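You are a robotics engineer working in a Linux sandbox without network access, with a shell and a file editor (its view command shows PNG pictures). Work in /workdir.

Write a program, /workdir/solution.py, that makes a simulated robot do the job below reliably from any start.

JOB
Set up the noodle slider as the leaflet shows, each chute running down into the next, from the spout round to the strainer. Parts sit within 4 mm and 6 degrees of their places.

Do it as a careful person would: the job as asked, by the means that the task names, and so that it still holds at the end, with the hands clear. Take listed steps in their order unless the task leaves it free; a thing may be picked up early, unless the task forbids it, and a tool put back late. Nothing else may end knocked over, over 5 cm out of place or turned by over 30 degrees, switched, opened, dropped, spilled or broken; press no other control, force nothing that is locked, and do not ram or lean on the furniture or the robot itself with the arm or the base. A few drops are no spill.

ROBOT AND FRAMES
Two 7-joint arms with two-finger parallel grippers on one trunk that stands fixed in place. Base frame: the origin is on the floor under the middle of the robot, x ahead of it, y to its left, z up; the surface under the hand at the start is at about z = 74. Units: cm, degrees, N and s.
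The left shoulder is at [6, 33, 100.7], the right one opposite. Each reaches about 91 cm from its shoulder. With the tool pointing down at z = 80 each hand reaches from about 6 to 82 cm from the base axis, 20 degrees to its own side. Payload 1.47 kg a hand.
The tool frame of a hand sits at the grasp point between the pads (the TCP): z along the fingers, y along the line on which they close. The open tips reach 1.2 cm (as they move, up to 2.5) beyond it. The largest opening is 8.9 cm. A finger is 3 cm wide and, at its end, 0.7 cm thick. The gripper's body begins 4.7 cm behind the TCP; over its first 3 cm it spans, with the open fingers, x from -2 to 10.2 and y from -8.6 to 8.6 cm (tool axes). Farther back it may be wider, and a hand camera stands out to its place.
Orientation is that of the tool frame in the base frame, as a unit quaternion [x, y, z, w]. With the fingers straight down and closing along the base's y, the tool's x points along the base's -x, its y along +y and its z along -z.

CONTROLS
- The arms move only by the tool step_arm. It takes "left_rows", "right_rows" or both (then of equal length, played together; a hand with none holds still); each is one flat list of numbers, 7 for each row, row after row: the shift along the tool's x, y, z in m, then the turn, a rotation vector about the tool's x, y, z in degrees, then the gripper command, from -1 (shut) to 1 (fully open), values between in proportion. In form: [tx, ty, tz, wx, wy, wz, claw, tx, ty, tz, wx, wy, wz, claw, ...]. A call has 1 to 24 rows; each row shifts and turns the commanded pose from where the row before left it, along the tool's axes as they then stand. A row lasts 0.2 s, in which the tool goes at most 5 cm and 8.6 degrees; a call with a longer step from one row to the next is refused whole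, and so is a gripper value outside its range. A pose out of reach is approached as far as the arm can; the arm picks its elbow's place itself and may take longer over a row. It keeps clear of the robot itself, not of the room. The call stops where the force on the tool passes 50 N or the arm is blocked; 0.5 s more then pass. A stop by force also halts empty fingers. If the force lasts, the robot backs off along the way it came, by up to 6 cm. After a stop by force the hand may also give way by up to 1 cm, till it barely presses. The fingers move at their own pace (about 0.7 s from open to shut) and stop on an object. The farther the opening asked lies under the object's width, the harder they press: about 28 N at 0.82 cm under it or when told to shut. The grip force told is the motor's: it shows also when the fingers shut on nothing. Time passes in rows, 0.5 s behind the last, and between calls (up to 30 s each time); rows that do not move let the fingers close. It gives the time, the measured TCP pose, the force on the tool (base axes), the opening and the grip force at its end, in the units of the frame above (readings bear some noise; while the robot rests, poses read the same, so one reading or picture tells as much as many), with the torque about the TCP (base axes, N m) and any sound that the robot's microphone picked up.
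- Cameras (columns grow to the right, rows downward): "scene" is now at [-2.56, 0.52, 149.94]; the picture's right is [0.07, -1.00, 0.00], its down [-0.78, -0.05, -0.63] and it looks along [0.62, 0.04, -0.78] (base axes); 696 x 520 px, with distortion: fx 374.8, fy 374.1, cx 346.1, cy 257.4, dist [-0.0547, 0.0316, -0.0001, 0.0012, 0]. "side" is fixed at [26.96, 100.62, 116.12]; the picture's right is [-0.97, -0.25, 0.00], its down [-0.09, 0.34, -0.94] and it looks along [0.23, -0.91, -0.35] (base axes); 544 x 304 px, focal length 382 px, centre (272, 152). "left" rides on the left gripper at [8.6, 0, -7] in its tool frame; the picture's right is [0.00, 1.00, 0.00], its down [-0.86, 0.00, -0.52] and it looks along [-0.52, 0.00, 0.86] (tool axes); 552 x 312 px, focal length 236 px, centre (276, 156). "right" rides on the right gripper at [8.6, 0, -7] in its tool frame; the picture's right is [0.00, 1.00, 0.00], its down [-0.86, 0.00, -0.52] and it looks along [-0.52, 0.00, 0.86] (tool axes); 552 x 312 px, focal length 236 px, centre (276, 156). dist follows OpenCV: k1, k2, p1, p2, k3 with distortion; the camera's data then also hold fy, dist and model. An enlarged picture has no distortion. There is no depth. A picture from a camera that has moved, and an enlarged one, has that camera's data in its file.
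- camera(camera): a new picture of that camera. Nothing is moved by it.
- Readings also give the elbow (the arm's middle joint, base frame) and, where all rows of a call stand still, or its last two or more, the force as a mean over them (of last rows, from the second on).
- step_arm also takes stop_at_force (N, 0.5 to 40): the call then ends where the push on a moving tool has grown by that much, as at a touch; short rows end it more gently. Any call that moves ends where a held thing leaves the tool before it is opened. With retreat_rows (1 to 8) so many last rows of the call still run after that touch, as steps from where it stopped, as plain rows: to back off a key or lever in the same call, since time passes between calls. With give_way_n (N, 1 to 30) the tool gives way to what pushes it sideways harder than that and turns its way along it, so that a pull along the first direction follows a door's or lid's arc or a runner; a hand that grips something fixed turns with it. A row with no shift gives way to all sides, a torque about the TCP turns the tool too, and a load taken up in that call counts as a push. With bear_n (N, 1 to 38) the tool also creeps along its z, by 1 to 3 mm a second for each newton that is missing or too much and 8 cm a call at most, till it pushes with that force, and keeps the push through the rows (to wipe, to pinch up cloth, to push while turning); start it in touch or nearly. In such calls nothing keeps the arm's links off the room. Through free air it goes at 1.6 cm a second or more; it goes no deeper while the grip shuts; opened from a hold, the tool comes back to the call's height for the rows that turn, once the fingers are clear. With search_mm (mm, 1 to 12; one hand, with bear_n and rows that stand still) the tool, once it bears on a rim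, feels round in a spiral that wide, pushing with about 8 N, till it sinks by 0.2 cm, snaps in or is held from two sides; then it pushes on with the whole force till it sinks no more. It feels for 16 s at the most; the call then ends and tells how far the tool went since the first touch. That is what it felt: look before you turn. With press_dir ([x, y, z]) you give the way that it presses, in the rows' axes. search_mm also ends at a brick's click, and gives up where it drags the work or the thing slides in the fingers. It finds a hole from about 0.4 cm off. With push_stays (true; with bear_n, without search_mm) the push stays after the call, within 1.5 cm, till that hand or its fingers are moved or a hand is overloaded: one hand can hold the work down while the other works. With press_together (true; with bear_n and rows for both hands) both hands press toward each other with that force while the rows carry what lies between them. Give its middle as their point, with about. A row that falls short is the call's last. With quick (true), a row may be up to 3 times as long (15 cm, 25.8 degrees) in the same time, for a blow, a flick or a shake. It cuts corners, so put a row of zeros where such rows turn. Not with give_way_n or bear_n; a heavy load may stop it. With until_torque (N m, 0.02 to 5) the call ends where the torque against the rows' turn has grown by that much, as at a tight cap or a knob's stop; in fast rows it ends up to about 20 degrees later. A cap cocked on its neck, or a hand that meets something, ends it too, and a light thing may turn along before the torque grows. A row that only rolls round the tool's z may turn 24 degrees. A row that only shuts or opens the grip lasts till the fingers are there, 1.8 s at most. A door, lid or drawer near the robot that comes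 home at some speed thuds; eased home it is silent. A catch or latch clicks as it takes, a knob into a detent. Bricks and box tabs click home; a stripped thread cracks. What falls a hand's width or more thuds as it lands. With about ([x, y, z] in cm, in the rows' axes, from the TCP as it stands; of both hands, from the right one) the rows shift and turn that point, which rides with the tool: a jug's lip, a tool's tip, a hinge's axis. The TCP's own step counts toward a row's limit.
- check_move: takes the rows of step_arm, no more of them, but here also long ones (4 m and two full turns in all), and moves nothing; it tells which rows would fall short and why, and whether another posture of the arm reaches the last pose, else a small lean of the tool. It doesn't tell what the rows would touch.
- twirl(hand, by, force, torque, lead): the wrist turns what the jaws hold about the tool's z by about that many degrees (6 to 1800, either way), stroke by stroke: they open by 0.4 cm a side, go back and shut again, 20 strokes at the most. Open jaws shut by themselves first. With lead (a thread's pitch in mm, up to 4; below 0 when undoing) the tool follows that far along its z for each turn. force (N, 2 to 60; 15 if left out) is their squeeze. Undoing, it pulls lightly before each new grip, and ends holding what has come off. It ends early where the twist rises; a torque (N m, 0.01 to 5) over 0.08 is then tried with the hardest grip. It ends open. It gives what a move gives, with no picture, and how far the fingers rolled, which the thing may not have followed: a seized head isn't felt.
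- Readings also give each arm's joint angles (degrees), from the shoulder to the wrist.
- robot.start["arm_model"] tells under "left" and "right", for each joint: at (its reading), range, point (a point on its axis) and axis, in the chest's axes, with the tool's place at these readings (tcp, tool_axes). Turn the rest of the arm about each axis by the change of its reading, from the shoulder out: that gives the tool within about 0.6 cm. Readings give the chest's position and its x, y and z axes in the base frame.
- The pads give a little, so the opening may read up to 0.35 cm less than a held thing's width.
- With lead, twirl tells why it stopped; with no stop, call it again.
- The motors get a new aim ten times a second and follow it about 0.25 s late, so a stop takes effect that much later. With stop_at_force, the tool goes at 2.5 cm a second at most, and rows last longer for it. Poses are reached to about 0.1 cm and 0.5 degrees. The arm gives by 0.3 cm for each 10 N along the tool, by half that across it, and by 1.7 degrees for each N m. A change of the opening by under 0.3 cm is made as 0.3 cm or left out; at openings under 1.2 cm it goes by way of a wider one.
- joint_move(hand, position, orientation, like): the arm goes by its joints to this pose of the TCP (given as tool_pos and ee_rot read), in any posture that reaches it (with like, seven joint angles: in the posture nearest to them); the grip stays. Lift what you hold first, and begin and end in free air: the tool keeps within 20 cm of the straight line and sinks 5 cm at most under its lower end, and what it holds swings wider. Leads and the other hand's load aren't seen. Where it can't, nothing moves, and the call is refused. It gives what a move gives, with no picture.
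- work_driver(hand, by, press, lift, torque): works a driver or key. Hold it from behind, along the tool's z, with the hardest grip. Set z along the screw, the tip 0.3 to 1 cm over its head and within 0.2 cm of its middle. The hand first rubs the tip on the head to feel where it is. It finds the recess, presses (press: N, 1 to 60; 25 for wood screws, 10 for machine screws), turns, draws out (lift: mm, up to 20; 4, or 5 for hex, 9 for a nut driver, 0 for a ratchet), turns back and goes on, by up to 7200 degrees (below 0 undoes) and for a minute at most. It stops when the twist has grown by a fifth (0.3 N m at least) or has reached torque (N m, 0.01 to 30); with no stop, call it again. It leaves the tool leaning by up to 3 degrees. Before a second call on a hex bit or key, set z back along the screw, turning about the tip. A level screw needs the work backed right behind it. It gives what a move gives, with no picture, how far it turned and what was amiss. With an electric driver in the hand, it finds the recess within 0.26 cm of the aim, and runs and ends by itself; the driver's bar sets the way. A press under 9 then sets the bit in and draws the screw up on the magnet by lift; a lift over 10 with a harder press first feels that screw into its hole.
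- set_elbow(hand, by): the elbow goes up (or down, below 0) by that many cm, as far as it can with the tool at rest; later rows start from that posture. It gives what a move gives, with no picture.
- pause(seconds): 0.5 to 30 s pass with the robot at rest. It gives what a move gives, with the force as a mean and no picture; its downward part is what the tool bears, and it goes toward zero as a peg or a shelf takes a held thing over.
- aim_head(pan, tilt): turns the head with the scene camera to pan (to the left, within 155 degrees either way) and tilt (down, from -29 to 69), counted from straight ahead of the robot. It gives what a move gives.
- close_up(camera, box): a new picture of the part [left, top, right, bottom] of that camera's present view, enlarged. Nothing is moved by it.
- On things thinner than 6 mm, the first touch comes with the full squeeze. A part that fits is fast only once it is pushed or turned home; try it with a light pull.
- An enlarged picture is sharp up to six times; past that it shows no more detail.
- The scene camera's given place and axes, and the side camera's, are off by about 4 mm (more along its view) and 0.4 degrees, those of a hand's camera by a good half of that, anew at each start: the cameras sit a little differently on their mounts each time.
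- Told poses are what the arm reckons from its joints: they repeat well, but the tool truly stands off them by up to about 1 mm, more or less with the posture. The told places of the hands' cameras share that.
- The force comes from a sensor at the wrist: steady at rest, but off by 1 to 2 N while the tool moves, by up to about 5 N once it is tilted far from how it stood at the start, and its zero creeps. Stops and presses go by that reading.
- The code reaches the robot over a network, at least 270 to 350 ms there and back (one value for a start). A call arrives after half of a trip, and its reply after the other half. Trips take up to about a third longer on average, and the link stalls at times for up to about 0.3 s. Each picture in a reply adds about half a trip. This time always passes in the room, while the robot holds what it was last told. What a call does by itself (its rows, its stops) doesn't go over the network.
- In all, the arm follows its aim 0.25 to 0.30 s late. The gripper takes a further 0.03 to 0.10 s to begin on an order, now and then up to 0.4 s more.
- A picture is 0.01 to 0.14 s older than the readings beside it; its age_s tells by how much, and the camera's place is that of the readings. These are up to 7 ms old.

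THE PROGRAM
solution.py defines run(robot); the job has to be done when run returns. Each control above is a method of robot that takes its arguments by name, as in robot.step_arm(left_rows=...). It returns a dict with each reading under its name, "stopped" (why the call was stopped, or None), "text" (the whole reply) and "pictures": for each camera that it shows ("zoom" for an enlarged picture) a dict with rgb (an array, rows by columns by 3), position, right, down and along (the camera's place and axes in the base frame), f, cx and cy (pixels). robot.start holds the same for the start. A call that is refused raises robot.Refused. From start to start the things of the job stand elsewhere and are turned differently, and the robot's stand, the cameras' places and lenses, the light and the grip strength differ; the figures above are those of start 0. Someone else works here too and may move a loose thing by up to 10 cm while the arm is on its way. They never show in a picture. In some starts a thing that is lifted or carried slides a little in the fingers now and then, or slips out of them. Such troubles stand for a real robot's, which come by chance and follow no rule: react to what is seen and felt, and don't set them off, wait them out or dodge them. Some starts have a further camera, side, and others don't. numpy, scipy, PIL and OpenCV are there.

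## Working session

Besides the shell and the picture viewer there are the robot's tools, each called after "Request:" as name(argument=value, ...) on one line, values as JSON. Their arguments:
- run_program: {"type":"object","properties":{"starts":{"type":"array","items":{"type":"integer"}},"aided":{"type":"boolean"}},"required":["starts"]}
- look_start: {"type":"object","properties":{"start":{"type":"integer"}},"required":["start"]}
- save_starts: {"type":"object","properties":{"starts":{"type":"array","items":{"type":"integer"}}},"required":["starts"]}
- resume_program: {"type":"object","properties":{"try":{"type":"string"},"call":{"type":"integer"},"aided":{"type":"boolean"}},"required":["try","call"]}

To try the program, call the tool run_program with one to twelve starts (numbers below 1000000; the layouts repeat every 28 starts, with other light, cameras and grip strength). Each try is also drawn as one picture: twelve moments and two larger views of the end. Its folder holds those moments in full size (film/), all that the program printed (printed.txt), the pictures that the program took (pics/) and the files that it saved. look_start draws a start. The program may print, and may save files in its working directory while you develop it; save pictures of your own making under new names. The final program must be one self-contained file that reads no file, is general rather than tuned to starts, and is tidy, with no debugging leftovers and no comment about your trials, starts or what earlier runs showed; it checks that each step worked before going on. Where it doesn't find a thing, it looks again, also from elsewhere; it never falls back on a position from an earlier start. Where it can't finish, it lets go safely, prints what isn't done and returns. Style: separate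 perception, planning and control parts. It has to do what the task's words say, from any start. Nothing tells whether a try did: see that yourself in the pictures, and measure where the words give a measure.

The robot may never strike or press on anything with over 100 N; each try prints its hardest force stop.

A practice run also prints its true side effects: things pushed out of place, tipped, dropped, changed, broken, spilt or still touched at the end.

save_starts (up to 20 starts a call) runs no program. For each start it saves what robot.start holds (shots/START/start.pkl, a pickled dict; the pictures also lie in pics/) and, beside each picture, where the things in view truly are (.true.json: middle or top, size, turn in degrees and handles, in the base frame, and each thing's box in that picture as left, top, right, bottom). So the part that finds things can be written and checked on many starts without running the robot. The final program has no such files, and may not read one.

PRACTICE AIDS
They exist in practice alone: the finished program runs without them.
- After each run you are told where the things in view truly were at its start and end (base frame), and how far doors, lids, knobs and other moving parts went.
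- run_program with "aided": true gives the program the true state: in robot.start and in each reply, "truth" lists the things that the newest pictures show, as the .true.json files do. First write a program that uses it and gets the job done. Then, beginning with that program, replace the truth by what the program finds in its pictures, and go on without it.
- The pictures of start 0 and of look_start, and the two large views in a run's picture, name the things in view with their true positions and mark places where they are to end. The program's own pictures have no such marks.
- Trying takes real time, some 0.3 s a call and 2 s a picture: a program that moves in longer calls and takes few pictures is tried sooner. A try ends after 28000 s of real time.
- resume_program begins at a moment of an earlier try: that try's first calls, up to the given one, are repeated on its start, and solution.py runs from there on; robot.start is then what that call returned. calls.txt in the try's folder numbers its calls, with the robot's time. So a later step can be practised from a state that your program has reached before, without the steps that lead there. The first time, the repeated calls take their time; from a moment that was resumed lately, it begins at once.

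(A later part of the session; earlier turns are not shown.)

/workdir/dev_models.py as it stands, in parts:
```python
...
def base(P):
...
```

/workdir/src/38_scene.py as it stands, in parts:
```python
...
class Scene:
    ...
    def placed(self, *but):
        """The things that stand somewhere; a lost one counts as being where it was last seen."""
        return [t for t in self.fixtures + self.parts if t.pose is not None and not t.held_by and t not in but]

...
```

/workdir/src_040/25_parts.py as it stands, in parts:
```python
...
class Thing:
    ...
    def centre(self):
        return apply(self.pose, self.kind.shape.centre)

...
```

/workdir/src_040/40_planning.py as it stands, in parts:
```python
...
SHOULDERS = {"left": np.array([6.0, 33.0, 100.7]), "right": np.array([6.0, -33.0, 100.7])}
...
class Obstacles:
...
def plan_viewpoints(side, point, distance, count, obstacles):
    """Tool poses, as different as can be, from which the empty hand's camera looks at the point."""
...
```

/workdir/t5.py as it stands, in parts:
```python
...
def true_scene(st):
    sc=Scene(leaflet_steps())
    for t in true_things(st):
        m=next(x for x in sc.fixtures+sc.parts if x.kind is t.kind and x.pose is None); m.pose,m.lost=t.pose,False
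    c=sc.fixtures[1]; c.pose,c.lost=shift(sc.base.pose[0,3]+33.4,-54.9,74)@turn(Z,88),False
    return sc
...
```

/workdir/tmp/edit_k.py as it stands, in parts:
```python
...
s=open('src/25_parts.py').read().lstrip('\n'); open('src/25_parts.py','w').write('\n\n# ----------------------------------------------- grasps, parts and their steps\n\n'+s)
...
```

Request:
run_program(starts=[14,15,16,17,18,19,20,21,22,23,24,25])

```text
start 14: the program ran to its end; ended at 1569 s after 796 calls; force stops 0; side effects: none; picture: runs/041_start14/film.png
truly, at the start (base frame, cm): shortest pillar middle [50.5, 32.3, 76.8], turned -68.0 degrees; noodle chute middle [26.3, -42.9, 76.4], turned 96.0 degrees; short pillar middle [58.8, 26.7, 79.7], turned -95.0 degrees; noodle chute middle [34.8, -44.4, 76.4], turned 80.0 degrees; tall pillar middle [57.4, 10.5, 82.0], turned -95.0 degrees; noodle chute middle [44.4, -40.0, 76.4], turned -105.0 degrees; tallest pillar middle [58.3, 21.3, 84.2], turned -95.0 degrees; noodle chute middle [58.7, -42.2, 76.4], turned 117.0 degrees; water pump middle [44.4, 37.8, 76.0], turned -66.0 degrees; noodle strainer middle [31.4, 26.8, 75.6], turned 168.0 degrees; dipping cup middle [59.9, 41.1, 76.8], turned 156.0 degrees; riser pipe middle [59.3, 32.0, 85.0], turned -95.0 degrees; water spout middle [38.4, 13.0, 76.1], turned -62.0 degrees; slider base middle [45.3, -10.0, 76.6], turned -90.0 degrees; pillar holder middle [58.3, 21.3, 75.0], turned -95.0 degrees
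truly, at the end (base frame, cm): shortest pillar middle [39.0, -15.5, 77.5], turned -180.0 degrees; noodle chute middle [47.5, -21.0, 85.9], turned -180.0 degrees; short pillar middle [47.5, -21.0, 79.7], turned -180.0 degrees; noodle chute middle [44.5, -7.0, 94.9], turned 0.0 degrees; tall pillar middle [53.0, -12.5, 82.0], turned -90.0 degrees; noodle chute middle [53.0, -12.5, 90.4], turned -90.0 degrees; tallest pillar middle [44.5, -7.0, 84.2], turned -90.0 degrees; noodle chute middle [39.0, -15.5, 81.4], turned 90.0 degrees; water pump middle [38.9, 0.6, 78.0], turned -90.0 degrees; noodle strainer middle [39.0, -6.9, 77.6], turned 166.0 degrees; dipping cup middle [51.0, 0.6, 78.8], turned 155.0 degrees; riser pipe middle [38.9, 0.2, 89.0], turned -90.0 degrees; water spout middle [39.0, -4.0, 99.8], turned -90.0 degrees
At the strainer: the strainer doesn't sit right.
At the shortest pillar: the seat for the shortest pillar isn't where it should be.
The noodle slider is set up.

start 15: the program ran to its end; ended at 1248 s after 679 calls; force stops 0; side effects: none; picture: runs/041_start15/film.png
truly, at the start (base frame, cm): shortest pillar middle [47.1, 53.5, 76.8], turned 41.0 degrees; noodle chute middle [27.6, -17.4, 76.4], turned 65.0 degrees; short pillar middle [57.4, 41.2, 79.7], turned -104.0 degrees; noodle chute middle [43.0, -26.3, 76.4], turned -161.0 degrees; tall pillar middle [53.3, 25.5, 82.0], turned -104.0 degrees; noodle chute middle [61.7, -25.9, 76.4], turned -177.0 degrees; tallest pillar middle [56.0, 35.9, 84.2], turned -104.0 degrees; noodle chute middle [59.9, -6.4, 76.4], turned 92.0 degrees; water pump middle [34.2, 43.6, 76.0], turned 81.0 degrees; noodle strainer middle [27.1, 47.0, 75.6], turned -179.0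 degrees; dipping cup middle [30.1, 27.8, 76.8], turned 20.0 degrees; riser pipe middle [58.7, 46.4, 85.0], turned -104.0 degrees; water spout middle [27.6, 11.4, 76.1], turned 20.0 degrees; slider base middle [45.3, 5.0, 76.6], turned -90.0 degrees; pillar holder middle [56.0, 35.9, 75.0], turned -104.0 degrees; slider leaflet middle [78.6, 4.1, 87.3], turned -84.0 degrees
truly, at the end (base frame, cm): shortest pillar middle [39.0, -0.5, 77.5], turned 0.0 degrees; noodle chute middle [44.6, 8.0, 94.9], turned 0.0 degrees; short pillar middle [47.5, -6.0, 79.7], turned -90.0 degrees; noodle chute middle [53.1, 2.5, 90.4], turned -90.0 degrees; tall pillar middle [53.0, 2.5, 82.0], turned -90.0 degrees; noodle chute middle [47.6, -6.0, 85.9], turned -180.0 degrees; tallest pillar middle [44.5, 8.0, 84.2], turned -90.0 degrees; noodle chute middle [39.0, -0.5, 81.4], turned 90.0 degrees; water pump middle [39.1, 15.6, 78.0], turned 90.0 degrees; noodle strainer middle [39.0, 8.1, 77.6], turned -137.0 degrees; dipping cup middle [51.1, 15.6, 78.8], turned -6.0 degrees; riser pipe middle [39.1, 15.2, 89.0], turned -90.0 degrees; water spout middle [39.1, 11.0, 99.8], turned -90.0 degrees
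At the dipping cup: the dipping cup slipped out of the fingers.
The noodle slider is set up.

start 16: the program ran to its end; ended at 1445 s after 757 calls; force stops 0; side effects: none; picture: runs/041_start16/film.png
truly, at the start (base frame, cm): shortest pillar middle [63.8, 10.5, 76.8], turned -3.0 degrees; noodle chute middle [31.2, -24.8, 76.4], turned -88.0 degrees; short pillar middle [47.8, 38.1, 79.7], turned -81.0 degrees; noodle chute middle [38.4, -24.6, 76.4], turned -95.0 degrees; tall pillar middle [50.3, 22.1, 82.0], turned -81.0 degrees; noodle chute middle [40.5, -42.3, 76.4], turned 159.0 degrees; tallest pillar middle [48.7, 32.8, 84.2], turned -81.0 degrees; noodle chute middle [58.7, -34.5, 76.4], turned -69.0 degrees; water pump middle [62.7, 42.8, 76.0], turned -76.0 degrees; noodle strainer middle [27.4, -1.4, 75.6], turned 110.0 degrees; dipping cup middle [28.0, 18.7, 76.8], turned 173.0 degrees; riser pipe middle [47.0, 43.5, 85.0], turned -81.0 degrees; water spout middle [35.2, 32.1, 76.1], turned -91.0 degrees; slider base middle [45.3, 0.0, 76.6], turned -90.0 degrees; pillar holder middle [48.7, 32.8, 75.0], turned -81.0 degrees; slider leaflet middle [78.5, -7.3, 87.3], turned -90.0 degrees
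truly, at the end (base frame, cm): shortest pillar middle [38.9, -5.5, 77.5], turned -90.0 degrees; noodle chute middle [44.4, 3.0, 94.9], turned 0.0 degrees; short pillar middle [47.5, -11.0, 79.7], turned -90.0 degrees; noodle chute middle [52.9, -2.4, 90.4], turned -90.0 degrees; tall pillar middle [52.9, -2.5, 82.0], turned -90.0 degrees; noodle chute middle [47.5, -11.0, 85.9], turned -180.0 degrees; tallest pillar middle [44.4, 3.0, 84.2], turned -90.0 degrees; noodle chute middle [39.0, -5.5, 81.4], turned 90.0 degrees; water pump middle [38.9, 10.6, 78.0], turned -90.0 degrees; noodle strainer middle [38.9, 3.1, 77.6], turned 110.0 degrees; dipping cup middle [50.9, 10.6, 78.8], turned 173.0 degrees; riser pipe middle [38.9, 10.2, 89.0], turned -90.0 degrees; water spout middle [38.9, 6.0, 99.8], turned -90.0 degrees
At the shortest pillar: the seat for the shortest pillar isn't where it should be.
At the chute on the tallest pillar: the chute slipped out of the fingers.
The noodle slider is set up.

start 17: the program ran to its end; ended at 1460 s after 790 calls; force stops 0; side effects: none; picture: runs/041_start17/film.png
truly, at the start (base frame, cm): shortest pillar middle [36.0, 22.5, 76.8], turned 49.0 degrees; noodle chute middle [38.5, -26.2, 76.4], turned -174.0 degrees; short pillar middle [61.5, 39.9, 79.7], turned -82.0 degrees; noodle chute middle [49.9, -41.0, 76.4], turned 78.0 degrees; tall pillar middle [63.7, 23.9, 82.0], turned -82.0 degrees; noodle chute middle [62.3, -32.7, 76.4], turned -84.0 degrees; tallest pillar middle [62.2, 34.6, 84.2], turned -82.0 degrees; noodle chute middle [63.3, -20.8, 76.4], turned 3.0 degrees; water pump middle [43.0, 24.8, 76.0], turned 51.0 degrees; noodle strainer middle [46.7, 34.6, 75.6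], turned -75.0 degrees; dipping cup middle [36.0, 33.6, 76.8], turned -108.0 degrees; riser pipe middle [60.7, 45.3, 85.0], turned -82.0 degrees; water spout middle [33.1, 8.6, 76.1], turned 37.0 degrees; pillar holder middle [62.2, 34.6, 75.0], turned -82.0 degrees; slider base middle [50.3, 0.0, 76.6], turned -90.0 degrees
truly, at the end (base frame, cm): shortest pillar middle [44.0, -5.5, 77.5], turned 91.0 degrees; noodle chute middle [52.5, -11.0, 85.9], turned -180.0 degrees; short pillar middle [52.5, -11.0, 79.7], turned -180.0 degrees; noodle chute middle [44.0, -5.5, 81.4], turned 90.0 degrees; tall pillar middle [58.0, -2.5, 82.0], turned -90.0 degrees; noodle chute middle [57.9, -2.4, 90.4], turned -90.0 degrees; tallest pillar middle [49.4, 3.0, 84.2], turned -90.0 degrees; noodle chute middle [49.4, 3.0, 94.9], turned 0.0 degrees; water pump middle [43.8, 10.6, 78.0], turned 90.0 degrees; noodle strainer middle [43.9, 3.0, 77.6], turned -75.0 degrees; dipping cup middle [55.9, 10.6, 78.8], turned -114.0 degrees; riser pipe middle [43.9, 10.2, 89.0], turned -90.0 degrees; water spout middle [43.9, 6.0, 99.8], turned -90.0 degrees
The noodle slider is set up.

start 18: the program ran to its end; ended at 1340 s after 691 calls; force stops 0; side effects: none; picture: runs/041_start18/film.png
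truly, at the start (base frame, cm): shortest pillar middle [36.8, 23.8, 76.8], turned -12.0 degrees; noodle chute middle [36.5, -31.1, 76.4], turned -103.0 degrees; short pillar middle [50.5, 41.2, 79.7], turned -78.0 degrees; noodle chute middle [29.0, -1.8, 76.4], turned -87.0 degrees; tall pillar middle [54.0, 25.3, 82.0], turned -78.0 degrees; noodle chute middle [44.5, -33.0, 76.4], turned 90.0 degrees; tallest pillar middle [51.6, 35.9, 84.2], turned -78.0 degrees; noodle chute middle [65.2, -19.4, 76.4], turned 160.0 degrees; water pump middle [52.6, 56.7, 76.0], turned -149.0 degrees; noodle strainer middle [68.7, 36.6, 75.6], turned 139.0 degrees; dipping cup middle [35.1, 39.6, 76.8], turned 72.0 degrees; riser pipe middle [49.3, 46.4, 85.0], turned -78.0 degrees; water spout middle [34.2, 52.5, 76.1], turned 100.0 degrees; slider base middle [45.3, 5.0, 76.6], turned -90.0 degrees; pillar holder middle [51.6, 35.9, 75.0], turned -78.0 degrees; slider leaflet middle [72.9, 8.5, 87.3], turned -87.0 degrees
truly, at the end (base frame, cm): shortest pillar middle [39.0, -0.5, 77.5], turned 0.0 degrees; noodle chute middle [53.0, 2.5, 90.4], turned -90.0 degrees; short pillar middle [47.5, -6.0, 79.7], turned -90.0 degrees; noodle chute middle [39.0, -0.6, 81.4], turned 90.0 degrees; tall pillar middle [53.0, 2.5, 82.0], turned -90.0 degrees; noodle chute middle [44.5, 8.0, 94.9], turned 0.0 degrees; tallest pillar middle [44.5, 8.0, 84.2], turned -90.0 degrees; noodle chute middle [47.5, -6.0, 85.9], turned -180.0 degrees; water pump middle [39.0, 15.6, 78.0], turned -180.0 degrees; noodle strainer middle [39.0, 8.1, 77.6], turned 81.0 degrees; dipping cup middle [50.9, 15.6, 78.8], turned 71.0 degrees; riser pipe middle [39.0, 15.2, 89.0], turned -90.0 degrees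; water spout middle [39.0, 11.0, 99.8], turned -90.0 degrees
At the spout: the spout isn't where it should be.
The noodle slider is set up.

start 19: the program ran to its end; ended at 1217 s after 682 calls; force stops 0; side effects: none; picture: runs/041_start19/film.png
truly, at the start (base frame, cm): shortest pillar middle [45.2, 20.9, 76.8], turned -45.0 degrees; noodle chute middle [47.8, -29.9, 76.4], turned 82.0 degrees; short pillar middle [75.2, 25.7, 79.7], turned -118.0 degrees; noodle chute middle [55.6, -41.3, 76.4], turned -84.0 degrees; tall pillar middle [67.5, 11.4, 82.0], turned -118.0 degrees; noodle chute middle [64.7, -42.2, 76.4], turned 90.0 degrees; tallest pillar middle [72.6, 20.9, 84.2], turned -118.0 degrees; noodle chute middle [79.0, -42.9, 76.4], turned -3.0 degrees; water pump middle [56.6, 16.8, 76.0], turned -3.0 degrees; noodle strainer middle [46.8, 29.8, 75.6], turned 110.0 degrees; dipping cup middle [61.8, 42.4, 76.8], turned -12.0 degrees; riser pipe middle [77.7, 30.5, 85.0], turned -118.0 degrees; water spout middle [48.1, 7.7, 76.1], turned -148.0 degrees; slider base middle [65.3, -10.0, 76.6], turned -90.0 degrees; pillar holder middle [72.6, 20.9, 75.0], turned -118.0 degrees
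truly, at the end (base frame, cm): shortest pillar middle [59.0, -15.6, 77.5], turned 0.0 degrees; noodle chute middle [59.1, -15.6, 81.4], turned 90.0 degrees; short pillar middle [67.5, -21.0, 79.7], turned -180.0 degrees; noodle chute middle [67.6, -21.1, 85.9], turned -180.0 degrees; tall pillar middle [73.0, -12.5, 82.0], turned -90.0 degrees; noodle chute middle [73.0, -12.5, 90.4], turned -90.0 degrees; tallest pillar middle [64.5, -7.0, 84.2], turned -90.0 degrees; noodle chute middle [64.5, -7.1, 94.9], turned 0.0 degrees; water pump middle [59.0, 0.5, 78.0], turned 0.0 degrees; noodle strainer middle [59.0, -6.9, 77.6], turned 112.0 degrees; dipping cup middle [71.0, 0.5, 78.8], turned 0.0 degrees; riser pipe middle [59.1, 0.1, 89.0], turned -90.0 degrees; water spout middle [59.1, -4.1, 99.8], turned -90.0 degrees
The noodle slider is set up.

start 20: the program ran to its end; ended at 286 s after 133 calls; force stops 0; side effects: none; picture: runs/041_start20/film.png
truly, at the start (base frame, cm): shortest pillar middle [54.8, -0.2, 76.8], turned 69.0 degrees; noodle chute middle [55.0, -44.2, 76.4], turned 163.0 degrees; short pillar middle [73.8, 19.2, 79.7], turned -99.0 degrees; noodle chute middle [46.9, -15.9, 76.4], turned -87.0 degrees; tall pillar middle [71.3, 3.2, 82.0], turned -99.0 degrees; noodle chute middle [68.6, -45.0, 76.4], turned 104.0 degrees; tallest pillar middle [73.0, 13.9, 84.2], turned -99.0 degrees; noodle chute middle [78.9, -48.4, 76.4], turned 84.0 degrees; water pump middle [81.9, -27.4, 76.0], turned -117.0 degrees; noodle strainer middle [61.8, 21.5, 75.6], turned 70.0 degrees; dipping cup middle [52.6, 16.2, 76.8], turned -117.0 degrees; riser pipe middle [74.7, 24.6, 85.0], turned -99.0 degrees; water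 spout middle [54.4, 8.2, 76.1], turned 180.0 degrees; slider base middle [65.3, -20.0, 76.6], turned -90.0 degrees
truly, at the end (base frame, cm): shortest pillar middle [54.8, -0.2, 76.8], turned 69.0 degrees; noodle chute middle [55.0, -44.2, 76.4], turned 163.0 degrees; short pillar middle [73.8, 19.2, 79.7], turned -99.0 degrees; noodle chute middle [46.9, -15.9, 76.4], turned -87.0 degrees; tall pillar middle [71.3, 3.2, 82.0], turned -99.0 degrees; noodle chute middle [68.6, -45.0, 76.4], turned 104.0 degrees; tallest pillar middle [73.0, 13.9, 84.2], turned -99.0 degrees; noodle chute middle [78.9, -48.4, 76.4], turned 84.0 degrees; water pump middle [81.9, -27.4, 76.0], turned -117.0 degrees; noodle strainer middle [61.8, 21.5, 75.6], turned 70.0 degrees; dipping cup middle [52.6, 16.2, 76.8], turned -117.0 degrees; riser pipe middle [74.7, 24.6, 85.0], turned -99.0 degrees; water spout middle [54.4, 8.2, 76.1], turned 180.0 degrees
At the dipping cup: the base doesn't show well.
At the dipping cup: the base doesn't show well.
At the dipping cup: the base doesn't show well.
At the dipping cup: the base doesn't show well.
At the dipping cup: the base doesn't show well.
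At the dipping cup: the base doesn't show well.
At the dipping cup: the base doesn't show well.
At the dipping cup: the base doesn't show well.
Not done: dipping cup, strainer, pump, shortest pillar, tallest pillar, tall pillar, short pillar, chute on the shortest pillar, chute on the short pillar, chute on the tall pillar, chute on the tallest pillar, riser pipe, spout.

start 21: the program ran to its end; ended at 1479 s after 787 calls; force stops 0; side effects: none; picture: runs/041_start21/film.png
truly, at the start (base frame, cm): shortest pillar middle [46.8, 40.3, 76.8], turned 115.0 degrees; noodle chute middle [34.0, -18.9, 76.4], turned 113.0 degrees; short pillar middle [60.1, 46.4, 79.7], turned -92.0 degrees; noodle chute middle [42.8, -21.4, 76.4], turned -89.0 degrees; tall pillar middle [59.7, 30.2, 82.0], turned -92.0 degrees; noodle chute middle [54.6, -20.3, 76.4], turned 116.0 degrees; tallest pillar middle [60.0, 41.0, 84.2], turned -92.0 degrees; noodle chute middle [74.8, -22.1, 76.4], turned -2.0 degrees; water pump middle [31.6, 17.0, 76.0], turned 93.0 degrees; noodle strainer middle [35.2, 30.8, 75.6], turned -78.0 degrees; dipping cup middle [73.6, 41.9, 76.8], turned 93.0 degrees; riser pipe middle [60.3, 51.8, 85.0], turned -92.0 degrees; water spout middle [41.3, 49.0, 76.1], turned -139.0 degrees; slider base middle [50.3, 10.0, 76.6], turned -90.0 degrees; slider leaflet middle [75.5, 12.8, 87.3], turned -90.0 degrees; pillar holder middle [60.0, 41.0, 75.0], turned -92.0 degrees
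truly, at the end (base frame, cm): shortest pillar middle [44.0, 4.4, 77.5], turned 90.0 degrees; noodle chute middle [44.0, 4.4, 81.4], turned 90.0 degrees; short pillar middle [52.5, -1.0, 79.7], turned -90.0 degrees; noodle chute middle [58.0, 7.5, 90.4], turned -90.0 degrees; tall pillar middle [58.0, 7.5, 82.0], turned -90.0 degrees; noodle chute middle [52.4, -1.0, 85.9], turned 180.0 degrees; tallest pillar middle [49.4, 13.0, 84.2], turned -90.0 degrees; noodle chute middle [49.4, 12.9, 94.9], turned 0.0 degrees; water pump middle [44.0, 20.5, 78.0], turned 90.0 degrees; noodle strainer middle [43.9, 13.1, 77.6], turned 55.0 degrees; dipping cup middle [55.9, 20.6, 78.8], turned 78.0 degrees; riser pipe middle [43.9, 20.1, 89.0], turned -90.0 degrees; water spout middle [43.9, 16.0, 99.8], turned -90.0 degrees
At the strainer: the strainer doesn't show in its place.
The noodle slider is set up.

start 22: the program ran to its end; ended at 1255 s after 675 calls; force stops 0; side effects: none; picture: runs/041_start22/film.png
truly, at the start (base frame, cm): shortest pillar middle [70.4, 35.2, 76.8], turned 155.0 degrees; noodle chute middle [35.1, -36.8, 76.4], turned -78.0 degrees; short pillar middle [62.7, 31.3, 79.7], turned -95.0 degrees; noodle chute middle [52.9, -32.9, 76.4], turned 92.0 degrees; tall pillar middle [61.3, 15.2, 82.0], turned -95.0 degrees; noodle chute middle [30.9, -18.7, 76.4], turned -87.0 degrees; tallest pillar middle [62.3, 25.9, 84.2], turned -95.0 degrees; noodle chute middle [66.0, -32.7, 76.4], turned 69.0 degrees; water pump middle [33.8, 6.0, 76.0], turned 73.0 degrees; noodle strainer middle [49.6, 18.5, 75.6], turned 97.0 degrees; dipping cup middle [46.6, 37.4, 76.8], turned 18.0 degrees; riser pipe middle [63.2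, 36.7, 85.0], turned -95.0 degrees; water spout middle [41.1, 27.7, 76.1], turned 119.0 degrees; slider base middle [50.3, -5.0, 76.6], turned -90.0 degrees; pillar holder middle [62.3, 25.9, 75.0], turned -95.0 degrees
truly, at the end (base frame, cm): shortest pillar middle [44.0, -10.5, 77.5], turned -179.0 degrees; noodle chute middle [58.0, -7.5, 90.4], turned -90.0 degrees; short pillar middle [52.5, -16.0, 79.7], turned -179.0 degrees; noodle chute middle [52.5, -16.0, 85.9], turned -179.0 degrees; tall pillar middle [58.0, -7.5, 82.0], turned -90.0 degrees; noodle chute middle [49.5, -2.0, 94.9], turned 0.0 degrees; tallest pillar middle [49.5, -2.0, 84.2], turned -90.0 degrees; noodle chute middle [44.0, -10.5, 81.4], turned 91.0 degrees; water pump middle [44.0, 5.6, 78.0], turned 90.0 degrees; noodle strainer middle [44.0, -1.9, 77.6], turned 95.0 degrees; dipping cup middle [56.0, 5.6, 78.8], turned 20.0 degrees; riser pipe middle [44.0, 5.2, 89.0], turned -90.0 degrees; water spout middle [44.0, 1.0, 99.8], turned -90.0 degrees
The noodle slider is set up.

start 23: the program ran to its end; ended at 1317 s after 709 calls; force stops 0; side effects: none; picture: runs/041_start23/film.png
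truly, at the start (base frame, cm): shortest pillar middle [64.2, -3.0, 76.8], turned -112.0 degrees; noodle chute middle [33.7, -30.8, 76.4], turned 96.0 degrees; short pillar middle [53.1, 33.1, 79.7], turned -95.0 degrees; noodle chute middle [42.1, -32.5, 76.4], turned -96.0 degrees; tall pillar middle [51.6, 17.0, 82.0], turned -95.0 degrees; noodle chute middle [50.8, -31.7, 76.4], turned 86.0 degrees; tallest pillar middle [52.6, 27.7, 84.2], turned -95.0 degrees; noodle chute middle [62.5, -34.9, 76.4], turned -117.0 degrees; water pump middle [36.4, 27.4, 76.0], turned 165.0 degrees; noodle strainer middle [74.4, 35.8, 75.6], turned -44.0 degrees; dipping cup middle [54.9, 46.4, 76.8], turned 8.0 degrees; riser pipe middle [53.6, 38.5, 85.0], turned -95.0 degrees; water spout middle [32.7, 11.6, 76.1], turned 68.0 degrees; slider base middle [50.3, -5.0, 76.6], turned -90.0 degrees; pillar holder middle [52.6, 27.7, 75.0], turned -95.0 degrees
truly, at the end (base frame, cm): shortest pillar middle [44.0, -10.6, 77.5], turned -90.0 degrees; noodle chute middle [52.5, -16.1, 85.9], turned -180.0 degrees; short pillar middle [52.5, -16.1, 79.7], turned -180.0 degrees; noodle chute middle [49.5, -2.1, 94.9], turned 0.0 degrees; tall pillar middle [58.0, -7.5, 82.0], turned -90.0 degrees; noodle chute middle [44.0, -10.6, 81.4], turned 90.0 degrees; tallest pillar middle [49.5, -2.1, 84.2], turned -90.0 degrees; noodle chute middle [58.0, -7.5, 90.4], turned -90.0 degrees; water pump middle [44.0, 5.5, 78.0], turned -180.0 degrees; noodle strainer middle [44.0, -1.9, 77.6], turned -45.0 degrees; dipping cup middle [56.0, 5.5, 78.8], turned 15.0 degrees; riser pipe middle [44.1, 5.1, 89.0], turned -90.0 degrees; water spout middle [44.1, 0.9, 99.8], turned -90.0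 degrees
The noodle slider is set up.

start 24: the program ran to its end; ended at 1163 s after 656 calls; force stops 0; side effects: none; picture: runs/041_start24/film.png
truly, at the start (base frame, cm): shortest pillar middle [37.8, 9.7, 76.8], turned -161.0 degrees; noodle chute middle [34.7, -41.7, 76.4], turned 81.0 degrees; short pillar middle [66.4, 15.4, 79.7], turned -93.0 degrees; noodle chute middle [48.2, -48.7, 76.4], turned 99.0 degrees; tall pillar middle [65.7, -0.8, 82.0], turned -93.0 degrees; noodle chute middle [62.3, -45.9, 76.4], turned -117.0 degrees; tallest pillar middle [66.2, 10.0, 84.2], turned -93.0 degrees; noodle chute middle [74.9, -36.0, 76.4], turned 94.0 degrees; water pump middle [36.3, -12.1, 76.0], turned -169.0 degrees; noodle strainer middle [48.1, 13.5, 75.6], turned 84.0 degrees; dipping cup middle [43.0, 29.1, 76.8], turned -139.0 degrees; riser pipe middle [66.7, 20.8, 85.0], turned -93.0 degrees; water spout middle [59.2, 33.6, 76.1], turned -5.0 degrees; slider base middle [55.3, -20.0, 76.6], turned -90.0 degrees; pillar holder middle [66.2, 10.0, 75.0], turned -93.0 degrees
truly, at the end (base frame, cm): shortest pillar middle [48.9, -25.5, 77.5], turned -180.0 degrees; noodle chute middle [54.4, -17.0, 94.9], turned 0.0 degrees; short pillar middle [57.5, -31.0, 79.7], turned -90.0 degrees; noodle chute middle [57.4, -31.0, 85.9], turned -179.0 degrees; tall pillar middle [62.9, -22.5, 82.0], turned -90.0 degrees; noodle chute middle [62.9, -22.4, 90.4], turned -90.0 degrees; tallest pillar middle [54.4, -17.0, 84.2], turned -90.0 degrees; noodle chute middle [48.9, -25.5, 81.4], turned 90.0 degrees; water pump middle [48.9, -9.5, 78.0], turned -180.0 degrees; noodle strainer middle [48.9, -16.9, 77.6], turned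 82.0 degrees; dipping cup middle [60.9, -9.4, 78.8], turned -133.0 degrees; riser pipe middle [49.0, -9.9, 89.0], turned -90.0 degrees; water spout middle [49.1, -14.0, 99.8], turned -90.0 degrees
The noodle slider is set up.

start 25: the program ran to its end; ended at 2644 s after 1220 calls; force stops 0; side effects: none; picture: runs/041_start25/film.png
truly, at the start (base frame, cm): shortest pillar middle [67.2, 11.0, 76.8], turned 110.0 degrees; noodle chute middle [36.5, -26.3, 76.4], turned 92.0 degrees; short pillar middle [59.0, 41.0, 79.7], turned -73.0 degrees; noodle chute middle [36.6, -40.4, 76.4], turned 161.0 degrees; tall pillar middle [63.9, 25.6, 82.0], turned -73.0 degrees; noodle chute middle [32.4, -7.7, 76.4], turned 114.0 degrees; tallest pillar middle [60.7, 35.9, 84.2], turned -73.0 degrees; noodle chute middle [64.2, -25.9, 76.4], turned -24.0 degrees; water pump middle [32.7, 29.5, 76.0], turned 42.0 degrees; noodle strainer middle [38.1, 50.6, 75.6], turned 121.0 degrees; dipping cup middle [48.0, 24.6, 76.8], turned 82.0 degrees; riser pipe middle [57.4, 46.2, 85.0], turned -73.0 degrees; water spout middle [31.8, 18.4, 76.1], turned 50.0 degrees; slider base middle [50.3, 0.0, 76.6], turned -90.0 degrees; pillar holder middle [60.7, 35.9, 75.0], turned -73.0 degrees
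truly, at the end (base frame, cm): shortest pillar middle [44.0, -5.5, 77.5], turned 90.0 degrees; noodle chute middle [44.0, -5.6, 81.4], turned 92.0 degrees; short pillar middle [52.6, -11.0, 79.7], turned -180.0 degrees; noodle chute middle [58.1, -2.5, 90.4], turned -90.0 degrees; tall pillar middle [58.0, -2.5, 82.0], turned -90.0 degrees; noodle chute middle [52.6, -11.0, 85.9], turned -180.0 degrees; tallest pillar middle [49.5, 3.0, 84.2], turned -90.0 degrees; noodle chute middle [49.5, 3.0, 94.9], turned 0.0 degrees; water pump middle [44.0, 10.5, 78.0], turned 0.0 degrees; noodle strainer middle [44.0, 3.0, 77.6], turned 117.0 degrees; dipping cup middle [56.0, 10.6, 78.8], turned 81.0 degrees; riser pipe middle [44.4, 12.3, 80.9], turned 162.0 degrees; water spout middle [31.8, 18.4, 76.1], turned 50.0 degrees
At the chute on the tallest pillar: the chute slipped out of the fingers.
At the riser pipe: the riser pipe slipped out of the fingers.
At the strainer: the part is nowhere to be seen.
At the strainer: the part is nowhere to be seen.
At the strainer: the part is nowhere to be seen.
Not done: strainer, riser pipe, spout.
```

View /workdir/runs/041_start20/film.png

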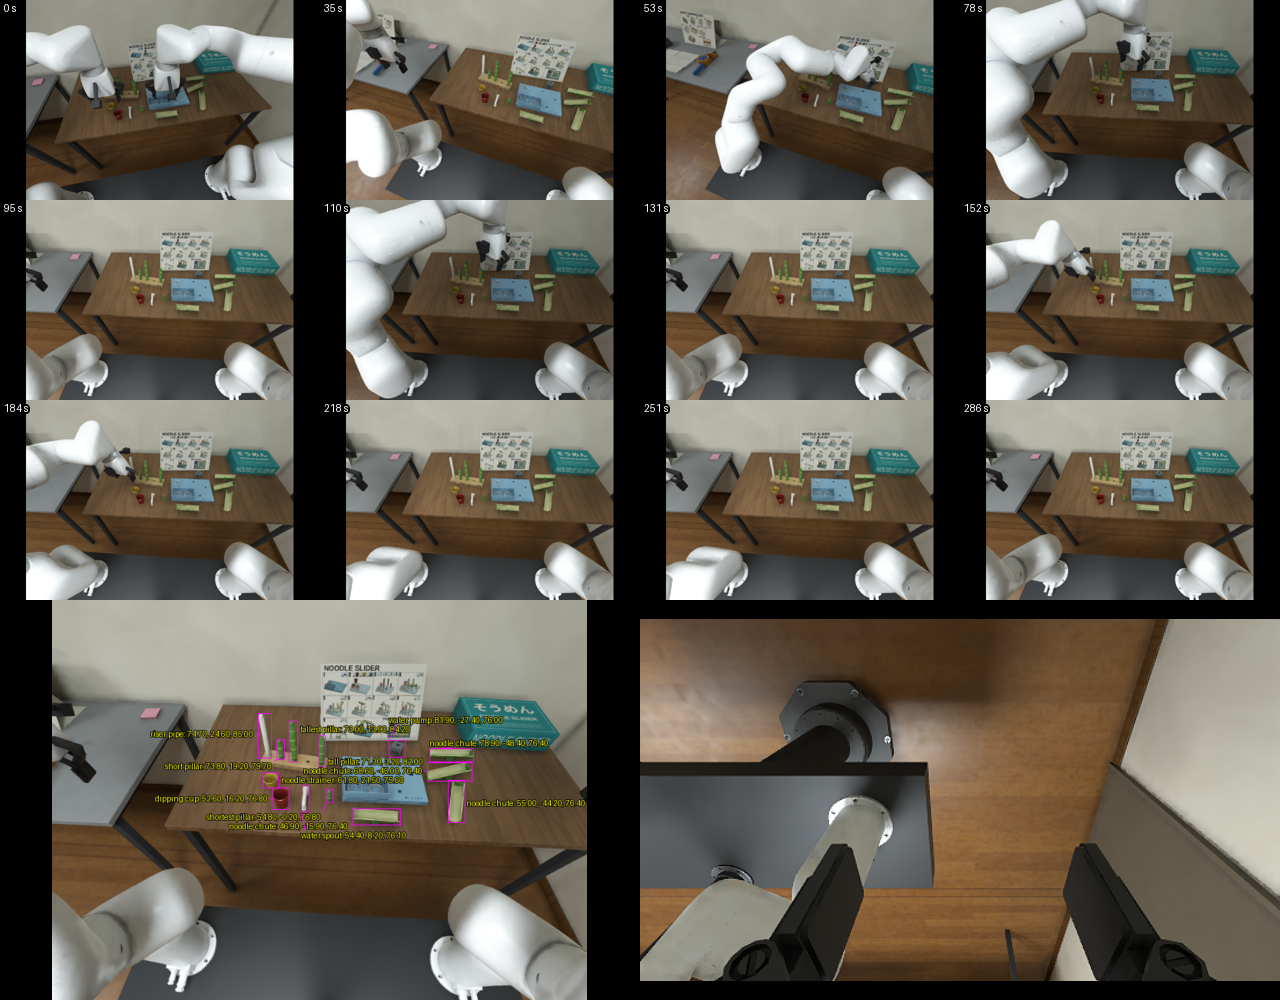

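View /workdir/runs/041_start25/film.png

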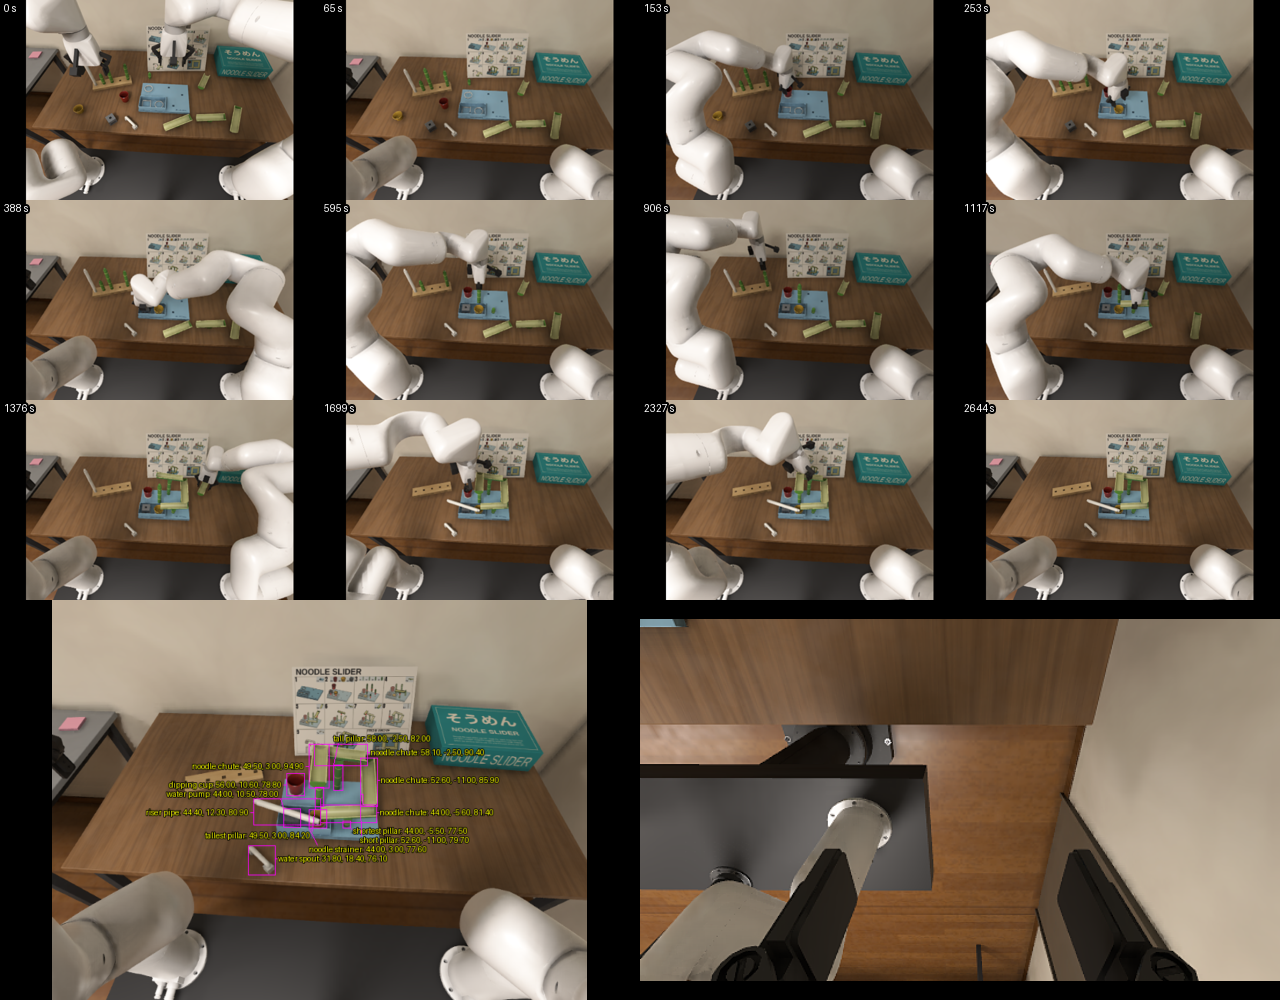

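```bash
cd /workdir; head -30 runs/041_start20/calls.txt | cut -c1-220; ls runs/041_start20/pics | head -30; ls runs/041_start25/pics | wc -l; ls runs/041_start25/pics | tail -5; cat t5.py
```

```text
1 1.3 s step_arm
2 4.5 s joint_move
3 6.1 s step_arm
4 9.1 s joint_move
5 10.5 s aim_head
6 10.8 s close_up
7 11.3 s close_up
8 11.7 s close_up
9 12.2 s close_up
10 35.0 s aim_head
11 35.3 s close_up
12 35.8 s close_up
13 36.2 s close_up
14 36.7 s close_up
15 48.1 s joint_move
16 51.5 s step_arm
17 51.7 s close_up
18 53.2 s step_arm
19 57.8 s step_arm
20 62.1 s step_arm
21 64.0 s joint_move
22 65.4 s step_arm
23 66.4 s joint_move
24 67.8 s step_arm
25 68.8 s joint_move
26 70.3 s aim_head
27 70.6 s close_up
28 71.1 s close_up
29 71.5 s close_up
30 72.0 s close_up
000_left.json
000_left.png
000_right.json
000_right.png
000_scene.json
000_scene.png
000_side.json
000_side.png
007_zoom.json
007_zoom.png
008_zoom.json
008_zoom.png
010_zoom.json
010_zoom.png
011_zoom.json
011_zoom.png
014_zoom.json
014_zoom.png
015_zoom.json
015_zoom.png
016_zoom.json
016_zoom.png
017_zoom.json
017_zoom.png
021_zoom.json
021_zoom.png
034_zoom.json
034_zoom.png
035_zoom.json
035_zoom.png
736
991_zoom.png
994_zoom.json
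994_zoom.png
997_zoom.json
997_zoom.png
from dev import *
import sys
def true_scene(st):
    sc=Scene(leaflet_steps())
    for t in true_things(st):
        m=next(x for x in sc.fixtures+sc.parts if x.kind is t.kind and x.pose is None); m.pose,m.lost=t.pose,False
    c=sc.fixtures[1]; c.pose,c.lost=shift(sc.base.pose[0,3]+33.4,-54.9,74)@turn(Z,88),False
    return sc
def fakejob(sc):
    j=Job.__new__(Job); j.scene=sc; j.failed=[]; j.plan=None; return j
def slant(T): return 180-tilt_of(T)
if __name__=='__main__':
  for st in map(int,sys.argv[1:]):
    sc=true_scene(st); job=fakejob(sc); line=[]; t0=time.time()
    for step in sc.steps:
        parts=rank_parts(sc,step); job.plan=None
        if not parts:
            p=next(x for x in sc.parts if x.kind is step.kind and x.step is None); p.pose,p.step,p.lost=sc.base.pose@step.place,step,False; line.append('-'); continue
        try: pl=job.make_plan(parts,step)
        except Trouble: line.append('NONE'); p=parts[0]; p.pose,p.step=sc.base.pose@step.place,step; continue
        tk,se=pl.taking,pl.setting; o='left' if se.side=='right' else 'right'; ob=Obstacles([t.body for t in sc.placed()]+limb_bodies(o,PARKING[o])+hand_bodies(PARKING[o],8),74)
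        seat=apply(sc.place_of(step),(0,0,step.kind.entry/2)); car=sc.carrier_of(step); cs=apply(car.pose,car.kind.shape.corners); lm=cs[np.linalg.norm(cs-seat,axis=1)<3.8]
        gl=plan_glances(se.side,se.above,1.5,lm,ob,[t.body for t in sc.placed() if np.linalg.norm(t.centre-seat)<22])
        r=len(gl)==2 and plan_route(se.side,PARKING[se.side],gl[0],Load(1.5),ob) and plan_route(se.side,gl[0],gl[1],Load(1.5),ob) and plan_route(tk.side,gl[1] if tk.side==se.side else PARKING[tk.side],tk.tool@shift(z=-HOVER),Load(tk.room[1]),ob)
        line.append('%s%s%.1f/%.0f%s%s'%(tk.side[0],'' if tk.side==se.side else '>',pl.cost,slant(se.tool),('' if tk.room[1]-tk.grasp.width>2 else 'n')+'w'*(tk.grasp.width==.85),'' if r else 'NOROUTE%d'%len(gl)))
        tk.thing.pose,tk.thing.step=sc.base.pose@step.place,step
    print(st,*line,'t%.0f'%(time.time()-t0),flush=True)
```

Request:
save_starts(starts=[14,15,16,17,18,19,20,21,22,23,24,25])

```text
shots/14: start.pkl, pics/000_scene.true.json, pics/000_right.true.json, pics/000_left.true.json, pics/000_side.true.json
shots/15: start.pkl, pics/000_scene.true.json, pics/000_right.true.json, pics/000_left.true.json, pics/000_side.true.json
shots/16: start.pkl, pics/000_scene.true.json, pics/000_right.true.json, pics/000_left.true.json, pics/000_side.true.json
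shots/17: start.pkl, pics/000_scene.true.json, pics/000_right.true.json, pics/000_left.true.json, pics/000_side.true.json
shots/18: start.pkl, pics/000_scene.true.json, pics/000_right.true.json, pics/000_left.true.json, pics/000_side.true.json
shots/19: start.pkl, pics/000_scene.true.json, pics/000_right.true.json, pics/000_left.true.json, pics/000_side.true.json
shots/20: start.pkl, pics/000_scene.true.json, pics/000_right.true.json, pics/000_left.true.json, pics/000_side.true.json
shots/21: start.pkl, pics/000_scene.true.json, pics/000_right.true.json, pics/000_left.true.json, pics/000_side.true.json
shots/22: start.pkl, pics/000_scene.true.json, pics/000_right.true.json, pics/000_left.true.json, pics/000_side.true.json
shots/23: start.pkl, pics/000_scene.true.json, pics/000_right.true.json, pics/000_left.true.json, pics/000_side.true.json
shots/24: start.pkl, pics/000_scene.true.json, pics/000_right.true.json, pics/000_left.true.json, pics/000_side.true.json
shots/25: start.pkl, pics/000_scene.true.json, pics/000_right.true.json, pics/000_left.true.json, pics/000_side.true.json
```

```bash
cd /workdir && cat > tmp/cv.py <<'E'
from t5 import *
for st in range(26):
    sc=true_scene(st); ob=Obstacles([t.body for t in sc.placed()],74)
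    print(st,sc.base.centre[:2].round(0),[(s[0],d,len(plan_viewpoints(s,sc.base.centre,d,9,ob))) for s in SHOULDERS for d in (31,38,45)])
E
./py tmp/cv.py; python t5.py 14 15 16 17 18 19 20 21 22 23 24 25; grep -n "joint_move\|aim_head" runs/041_start25/calls.txt | awk '$2>1450' | tr '\n' ';' | cut -c1-3000
```

```text
0 [50.  0.] [('l', 31, 9), ('l', 38, 9), ('l', 45, 9), ('r', 31, 9), ('r', 38, 9), ('r', 45, 9)]
1 [ 45. -10.] [('l', 31, 9), ('l', 38, 9), ('l', 45, 9), ('r', 31, 9), ('r', 38, 9), ('r', 45, 9)]
2 [50.  0.] [('l', 31, 9), ('l', 38, 9), ('l', 45, 9), ('r', 31, 9), ('r', 38, 9), ('r', 45, 9)]
3 [45. -5.] [('l', 31, 9), ('l', 38, 9), ('l', 45, 9), ('r', 31, 9), ('r', 38, 9), ('r', 45, 9)]
4 [45.  5.] [('l', 31, 9), ('l', 38, 9), ('l', 45, 9), ('r', 31, 9), ('r', 38, 9), ('r', 45, 9)]
5 [50.  0.] [('l', 31, 9), ('l', 38, 9), ('l', 45, 9), ('r', 31, 9), ('r', 38, 9), ('r', 45, 9)]
6 [45.  0.] [('l', 31, 9), ('l', 38, 9), ('l', 45, 9), ('r', 31, 9), ('r', 38, 9), ('r', 45, 9)]
7 [45.  0.] [('l', 31, 9), ('l', 38, 9), ('l', 45, 9), ('r', 31, 9), ('r', 38, 9), ('r', 45, 9)]
8 [50.  5.] [('l', 31, 9), ('l', 38, 9), ('l', 45, 9), ('r', 31, 9), ('r', 38, 9), ('r', 45, 9)]
9 [55.  0.] [('l', 31, 9), ('l', 38, 9), ('l', 45, 9), ('r', 31, 9), ('r', 38, 9), ('r', 45, 9)]
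10 [45. -5.] [('l', 31, 9), ('l', 38, 9), ('l', 45, 9), ('r', 31, 9), ('r', 38, 9), ('r', 45, 9)]
11 [ 55. -10.] [('l', 31, 9), ('l', 38, 6), ('l', 45, 4), ('r', 31, 9), ('r', 38, 9), ('r', 45, 9)]
12 [ 55. -10.] [('l', 31, 9), ('l', 38, 6), ('l', 45, 4), ('r', 31, 9), ('r', 38, 9), ('r', 45, 9)]
13 [ 55. -10.] [('l', 31, 9), ('l', 38, 6), ('l', 45, 4), ('r', 31, 9), ('r', 38, 9), ('r', 45, 9)]
14 [ 45. -10.] [('l', 31, 9), ('l', 38, 9), ('l', 45, 9), ('r', 31, 9), ('r', 38, 9), ('r', 45, 9)]
15 [45.  5.] [('l', 31, 9), ('l', 38, 9), ('l', 45, 9), ('r', 31, 9), ('r', 38, 9), ('r', 45, 9)]
16 [45.  0.] [('l', 31, 9), ('l', 38, 9), ('l', 45, 9), ('r', 31, 9), ('r', 38, 9), ('r', 45, 9)]
17 [50.  0.] [('l', 31, 9), ('l', 38, 9), ('l', 45, 9), ('r', 31, 9), ('r', 38, 9), ('r', 45, 9)]
18 [45.  5.] [('l', 31, 9), ('l', 38, 9), ('l', 45, 9), ('r', 31, 9), ('r', 38, 9), ('r', 45, 9)]
19 [ 65. -10.] [('l', 31, 3), ('l', 38, 3), ('l', 45, 3), ('r', 31, 9), ('r', 38, 9), ('r', 45, 6)]
20 [ 65. -20.] [('l', 31, 3), ('l', 38, 1), ('l', 45, 1), ('r', 31, 9), ('r', 38, 9), ('r', 45, 6)]
21 [50. 10.] [('l', 31, 9), ('l', 38, 9), ('l', 45, 9), ('r', 31, 9), ('r', 38, 9), ('r', 45, 6)]
22 [50. -5.] [('l', 31, 9), ('l', 38, 9), ('l', 45, 9), ('r', 31, 9), ('r', 38, 9), ('r', 45, 9)]
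23 [50. -5.] [('l', 31, 9), ('l', 38, 9), ('l', 45, 9), ('r', 31, 9), ('r', 38, 9), ('r', 45, 9)]
24 [ 55. -20.] [('l', 31, 5), ('l', 38, 3), ('l', 45, 3), ('r', 31, 9), ('r', 38, 9), ('r', 45, 9)]
25 [50.  0.] [('l', 31, 9), ('l', 38, 9), ('l', 45, 9), ('r', 31, 9), ('r', 38, 9), ('r', 45, 9)]
14 l0.0/0 r2.3/0 l2.0/0 l1.4/0 l0.0/0 l0.4/0 l2.2/24 r0.2/0 l1.9/24 r0.2/0 r0.5/0 l0.0/0 r2.8/0 t15
15 r0.1/0 l3.2/12 l2.3/0 l1.2/0 l0.0/0 l0.0/0 l2.0/12 r1.6/0 r0.0/0 r0.3/0 l0.8/12 l0.0/0 l3.6/0 t12
16 r0.0/0 l2.4/0 l1.9/0 l1.1/0 l0.0/0 l0.0/0 l2.0/12 r0.4/0 r0.2/0 l1.5/0n l0.2/0 l0.0/0 l3.3/0 t15
17 l0.4/0 l2.4/0 l2.1/0 r1.2/0 l0.0/0 l0.0/0 l2.3/24 r0.0/0 r0.3/0 r0.0/0 r0.0/0 l0.0/0 l3.4/0 t10
18 l0.4/0 l2.7/0 l2.0/0 r1.2/0 l0.0/0 l0.0/0 l2.1/12 r1.3/12 r1.5/12 r1.2/0 r0.4/0 l0.0/0 l3.6/0 t14
19 l0.8/12 l2.5/0 l1.9/0 r1.3/0 l1.1/24 r2.1/24 l3.7/48 r0.1/0 r0.2/0 r3.8/24NOROUTE1 r1.0/12 l1.1/24 l3.9/12 t11
20 r0.5/12 l3.0/12 r4.4/24 r1.2/0 l2.8/36 r2.1/24 r5.2/48 r0.2/0 r0.2/0 r2.8/24NOROUTE1 r>2.5/48NOROUTE2 l1.0/24 r3.0/0 t11
21 l0.5/12 l2.7/12 r1.9/0 l1.2/0 l0.0/0 l0.0/0 l1.9/12 l0.1/0 r0.2/0 l0.0/0 r0.5/12 l0.0/0 l3.0/0 t11
22 l0.0/0 l2.3/0 r1.9/0 l2.9/0 l0.0/0 l0.5/12 l2.2/24 r0.6/0 r0.2/0 r0.6/0 l0.2/0 l0.0/0 r3.6/0 t14
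23 l0.0/0 l2.8/12 l2.2/0 r2.2/0 l0.0/0 r0.5/12 l2.2/24 r0.1/0 l0.9/12 r0.1/0 r0.4/0 l0.0/0 l3.5/0 t13
24 l0.6/12 r2.3/0 l1.9/0 r1.2/0 l1.0/24 r0.5/12 r3.3/48 r0.0/0 r0.7/0 r0.1/0 r>3.7/48NOROUTE2 l0.2/0 l3.8/0 t16
25 l0.0/0 l2.5/0 r2.5/12 l1.1/0 l0.0/0 l0.0/0 l2.3/24 l0.1/0 l0.2/0 r0.5/0 r0.1/0 l0.0/0 l3.7/0 t10
803:803 1516.5 s joint_move;804:804 1517.9 s aim_head;809:809 1523.2 s joint_move;829:829 1561.5 s joint_move;830:830 1562.8 s aim_head;835:835 1567.0 s aim_head;840:840 1571.3 s aim_head;845:845 1575.5 s aim_head;850:850 1581.6 s joint_move;860:860 1613.8 s joint_move;861:861 1615.1 s aim_head;866:866 1621.8 s joint_move;913:913 1764.0 s joint_move;914:914 1766.6 s joint_move;934:934 1828.4 s joint_move;935:935 1830.4 s joint_move;956:956 1892.2 s joint_move;957:957 1894.3 s joint_move;978:978 1956.6 s joint_move;979:979 1958.0 s aim_head;984:984 1961.9 s aim_head;989:989 1969.0 s joint_move;1034:1034 2111.2 s joint_move;1035:1035 2113.8 s joint_move;1055:1055 2175.5 s joint_move;1056:1056 2177.4 s joint_move;1077:1077 2239.6 s joint_move;1078:1078 2241.6 s joint_move;1099:1099 2303.1 s joint_move;1100:1100 2304.5 s aim_head;1105:1105 2308.3 s aim_head;1110:1110 2314.7 s joint_move;1155:1155 2453.0 s joint_move;1156:1156 2455.6 s joint_move;1176:1176 2516.8 s joint_move;1177:1177 2518.8 s joint_move;1198:1198 2580.3 s joint_move;1199:1199 2582.2 s joint_move;1220:1220 2643.7 s joint_move;
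```

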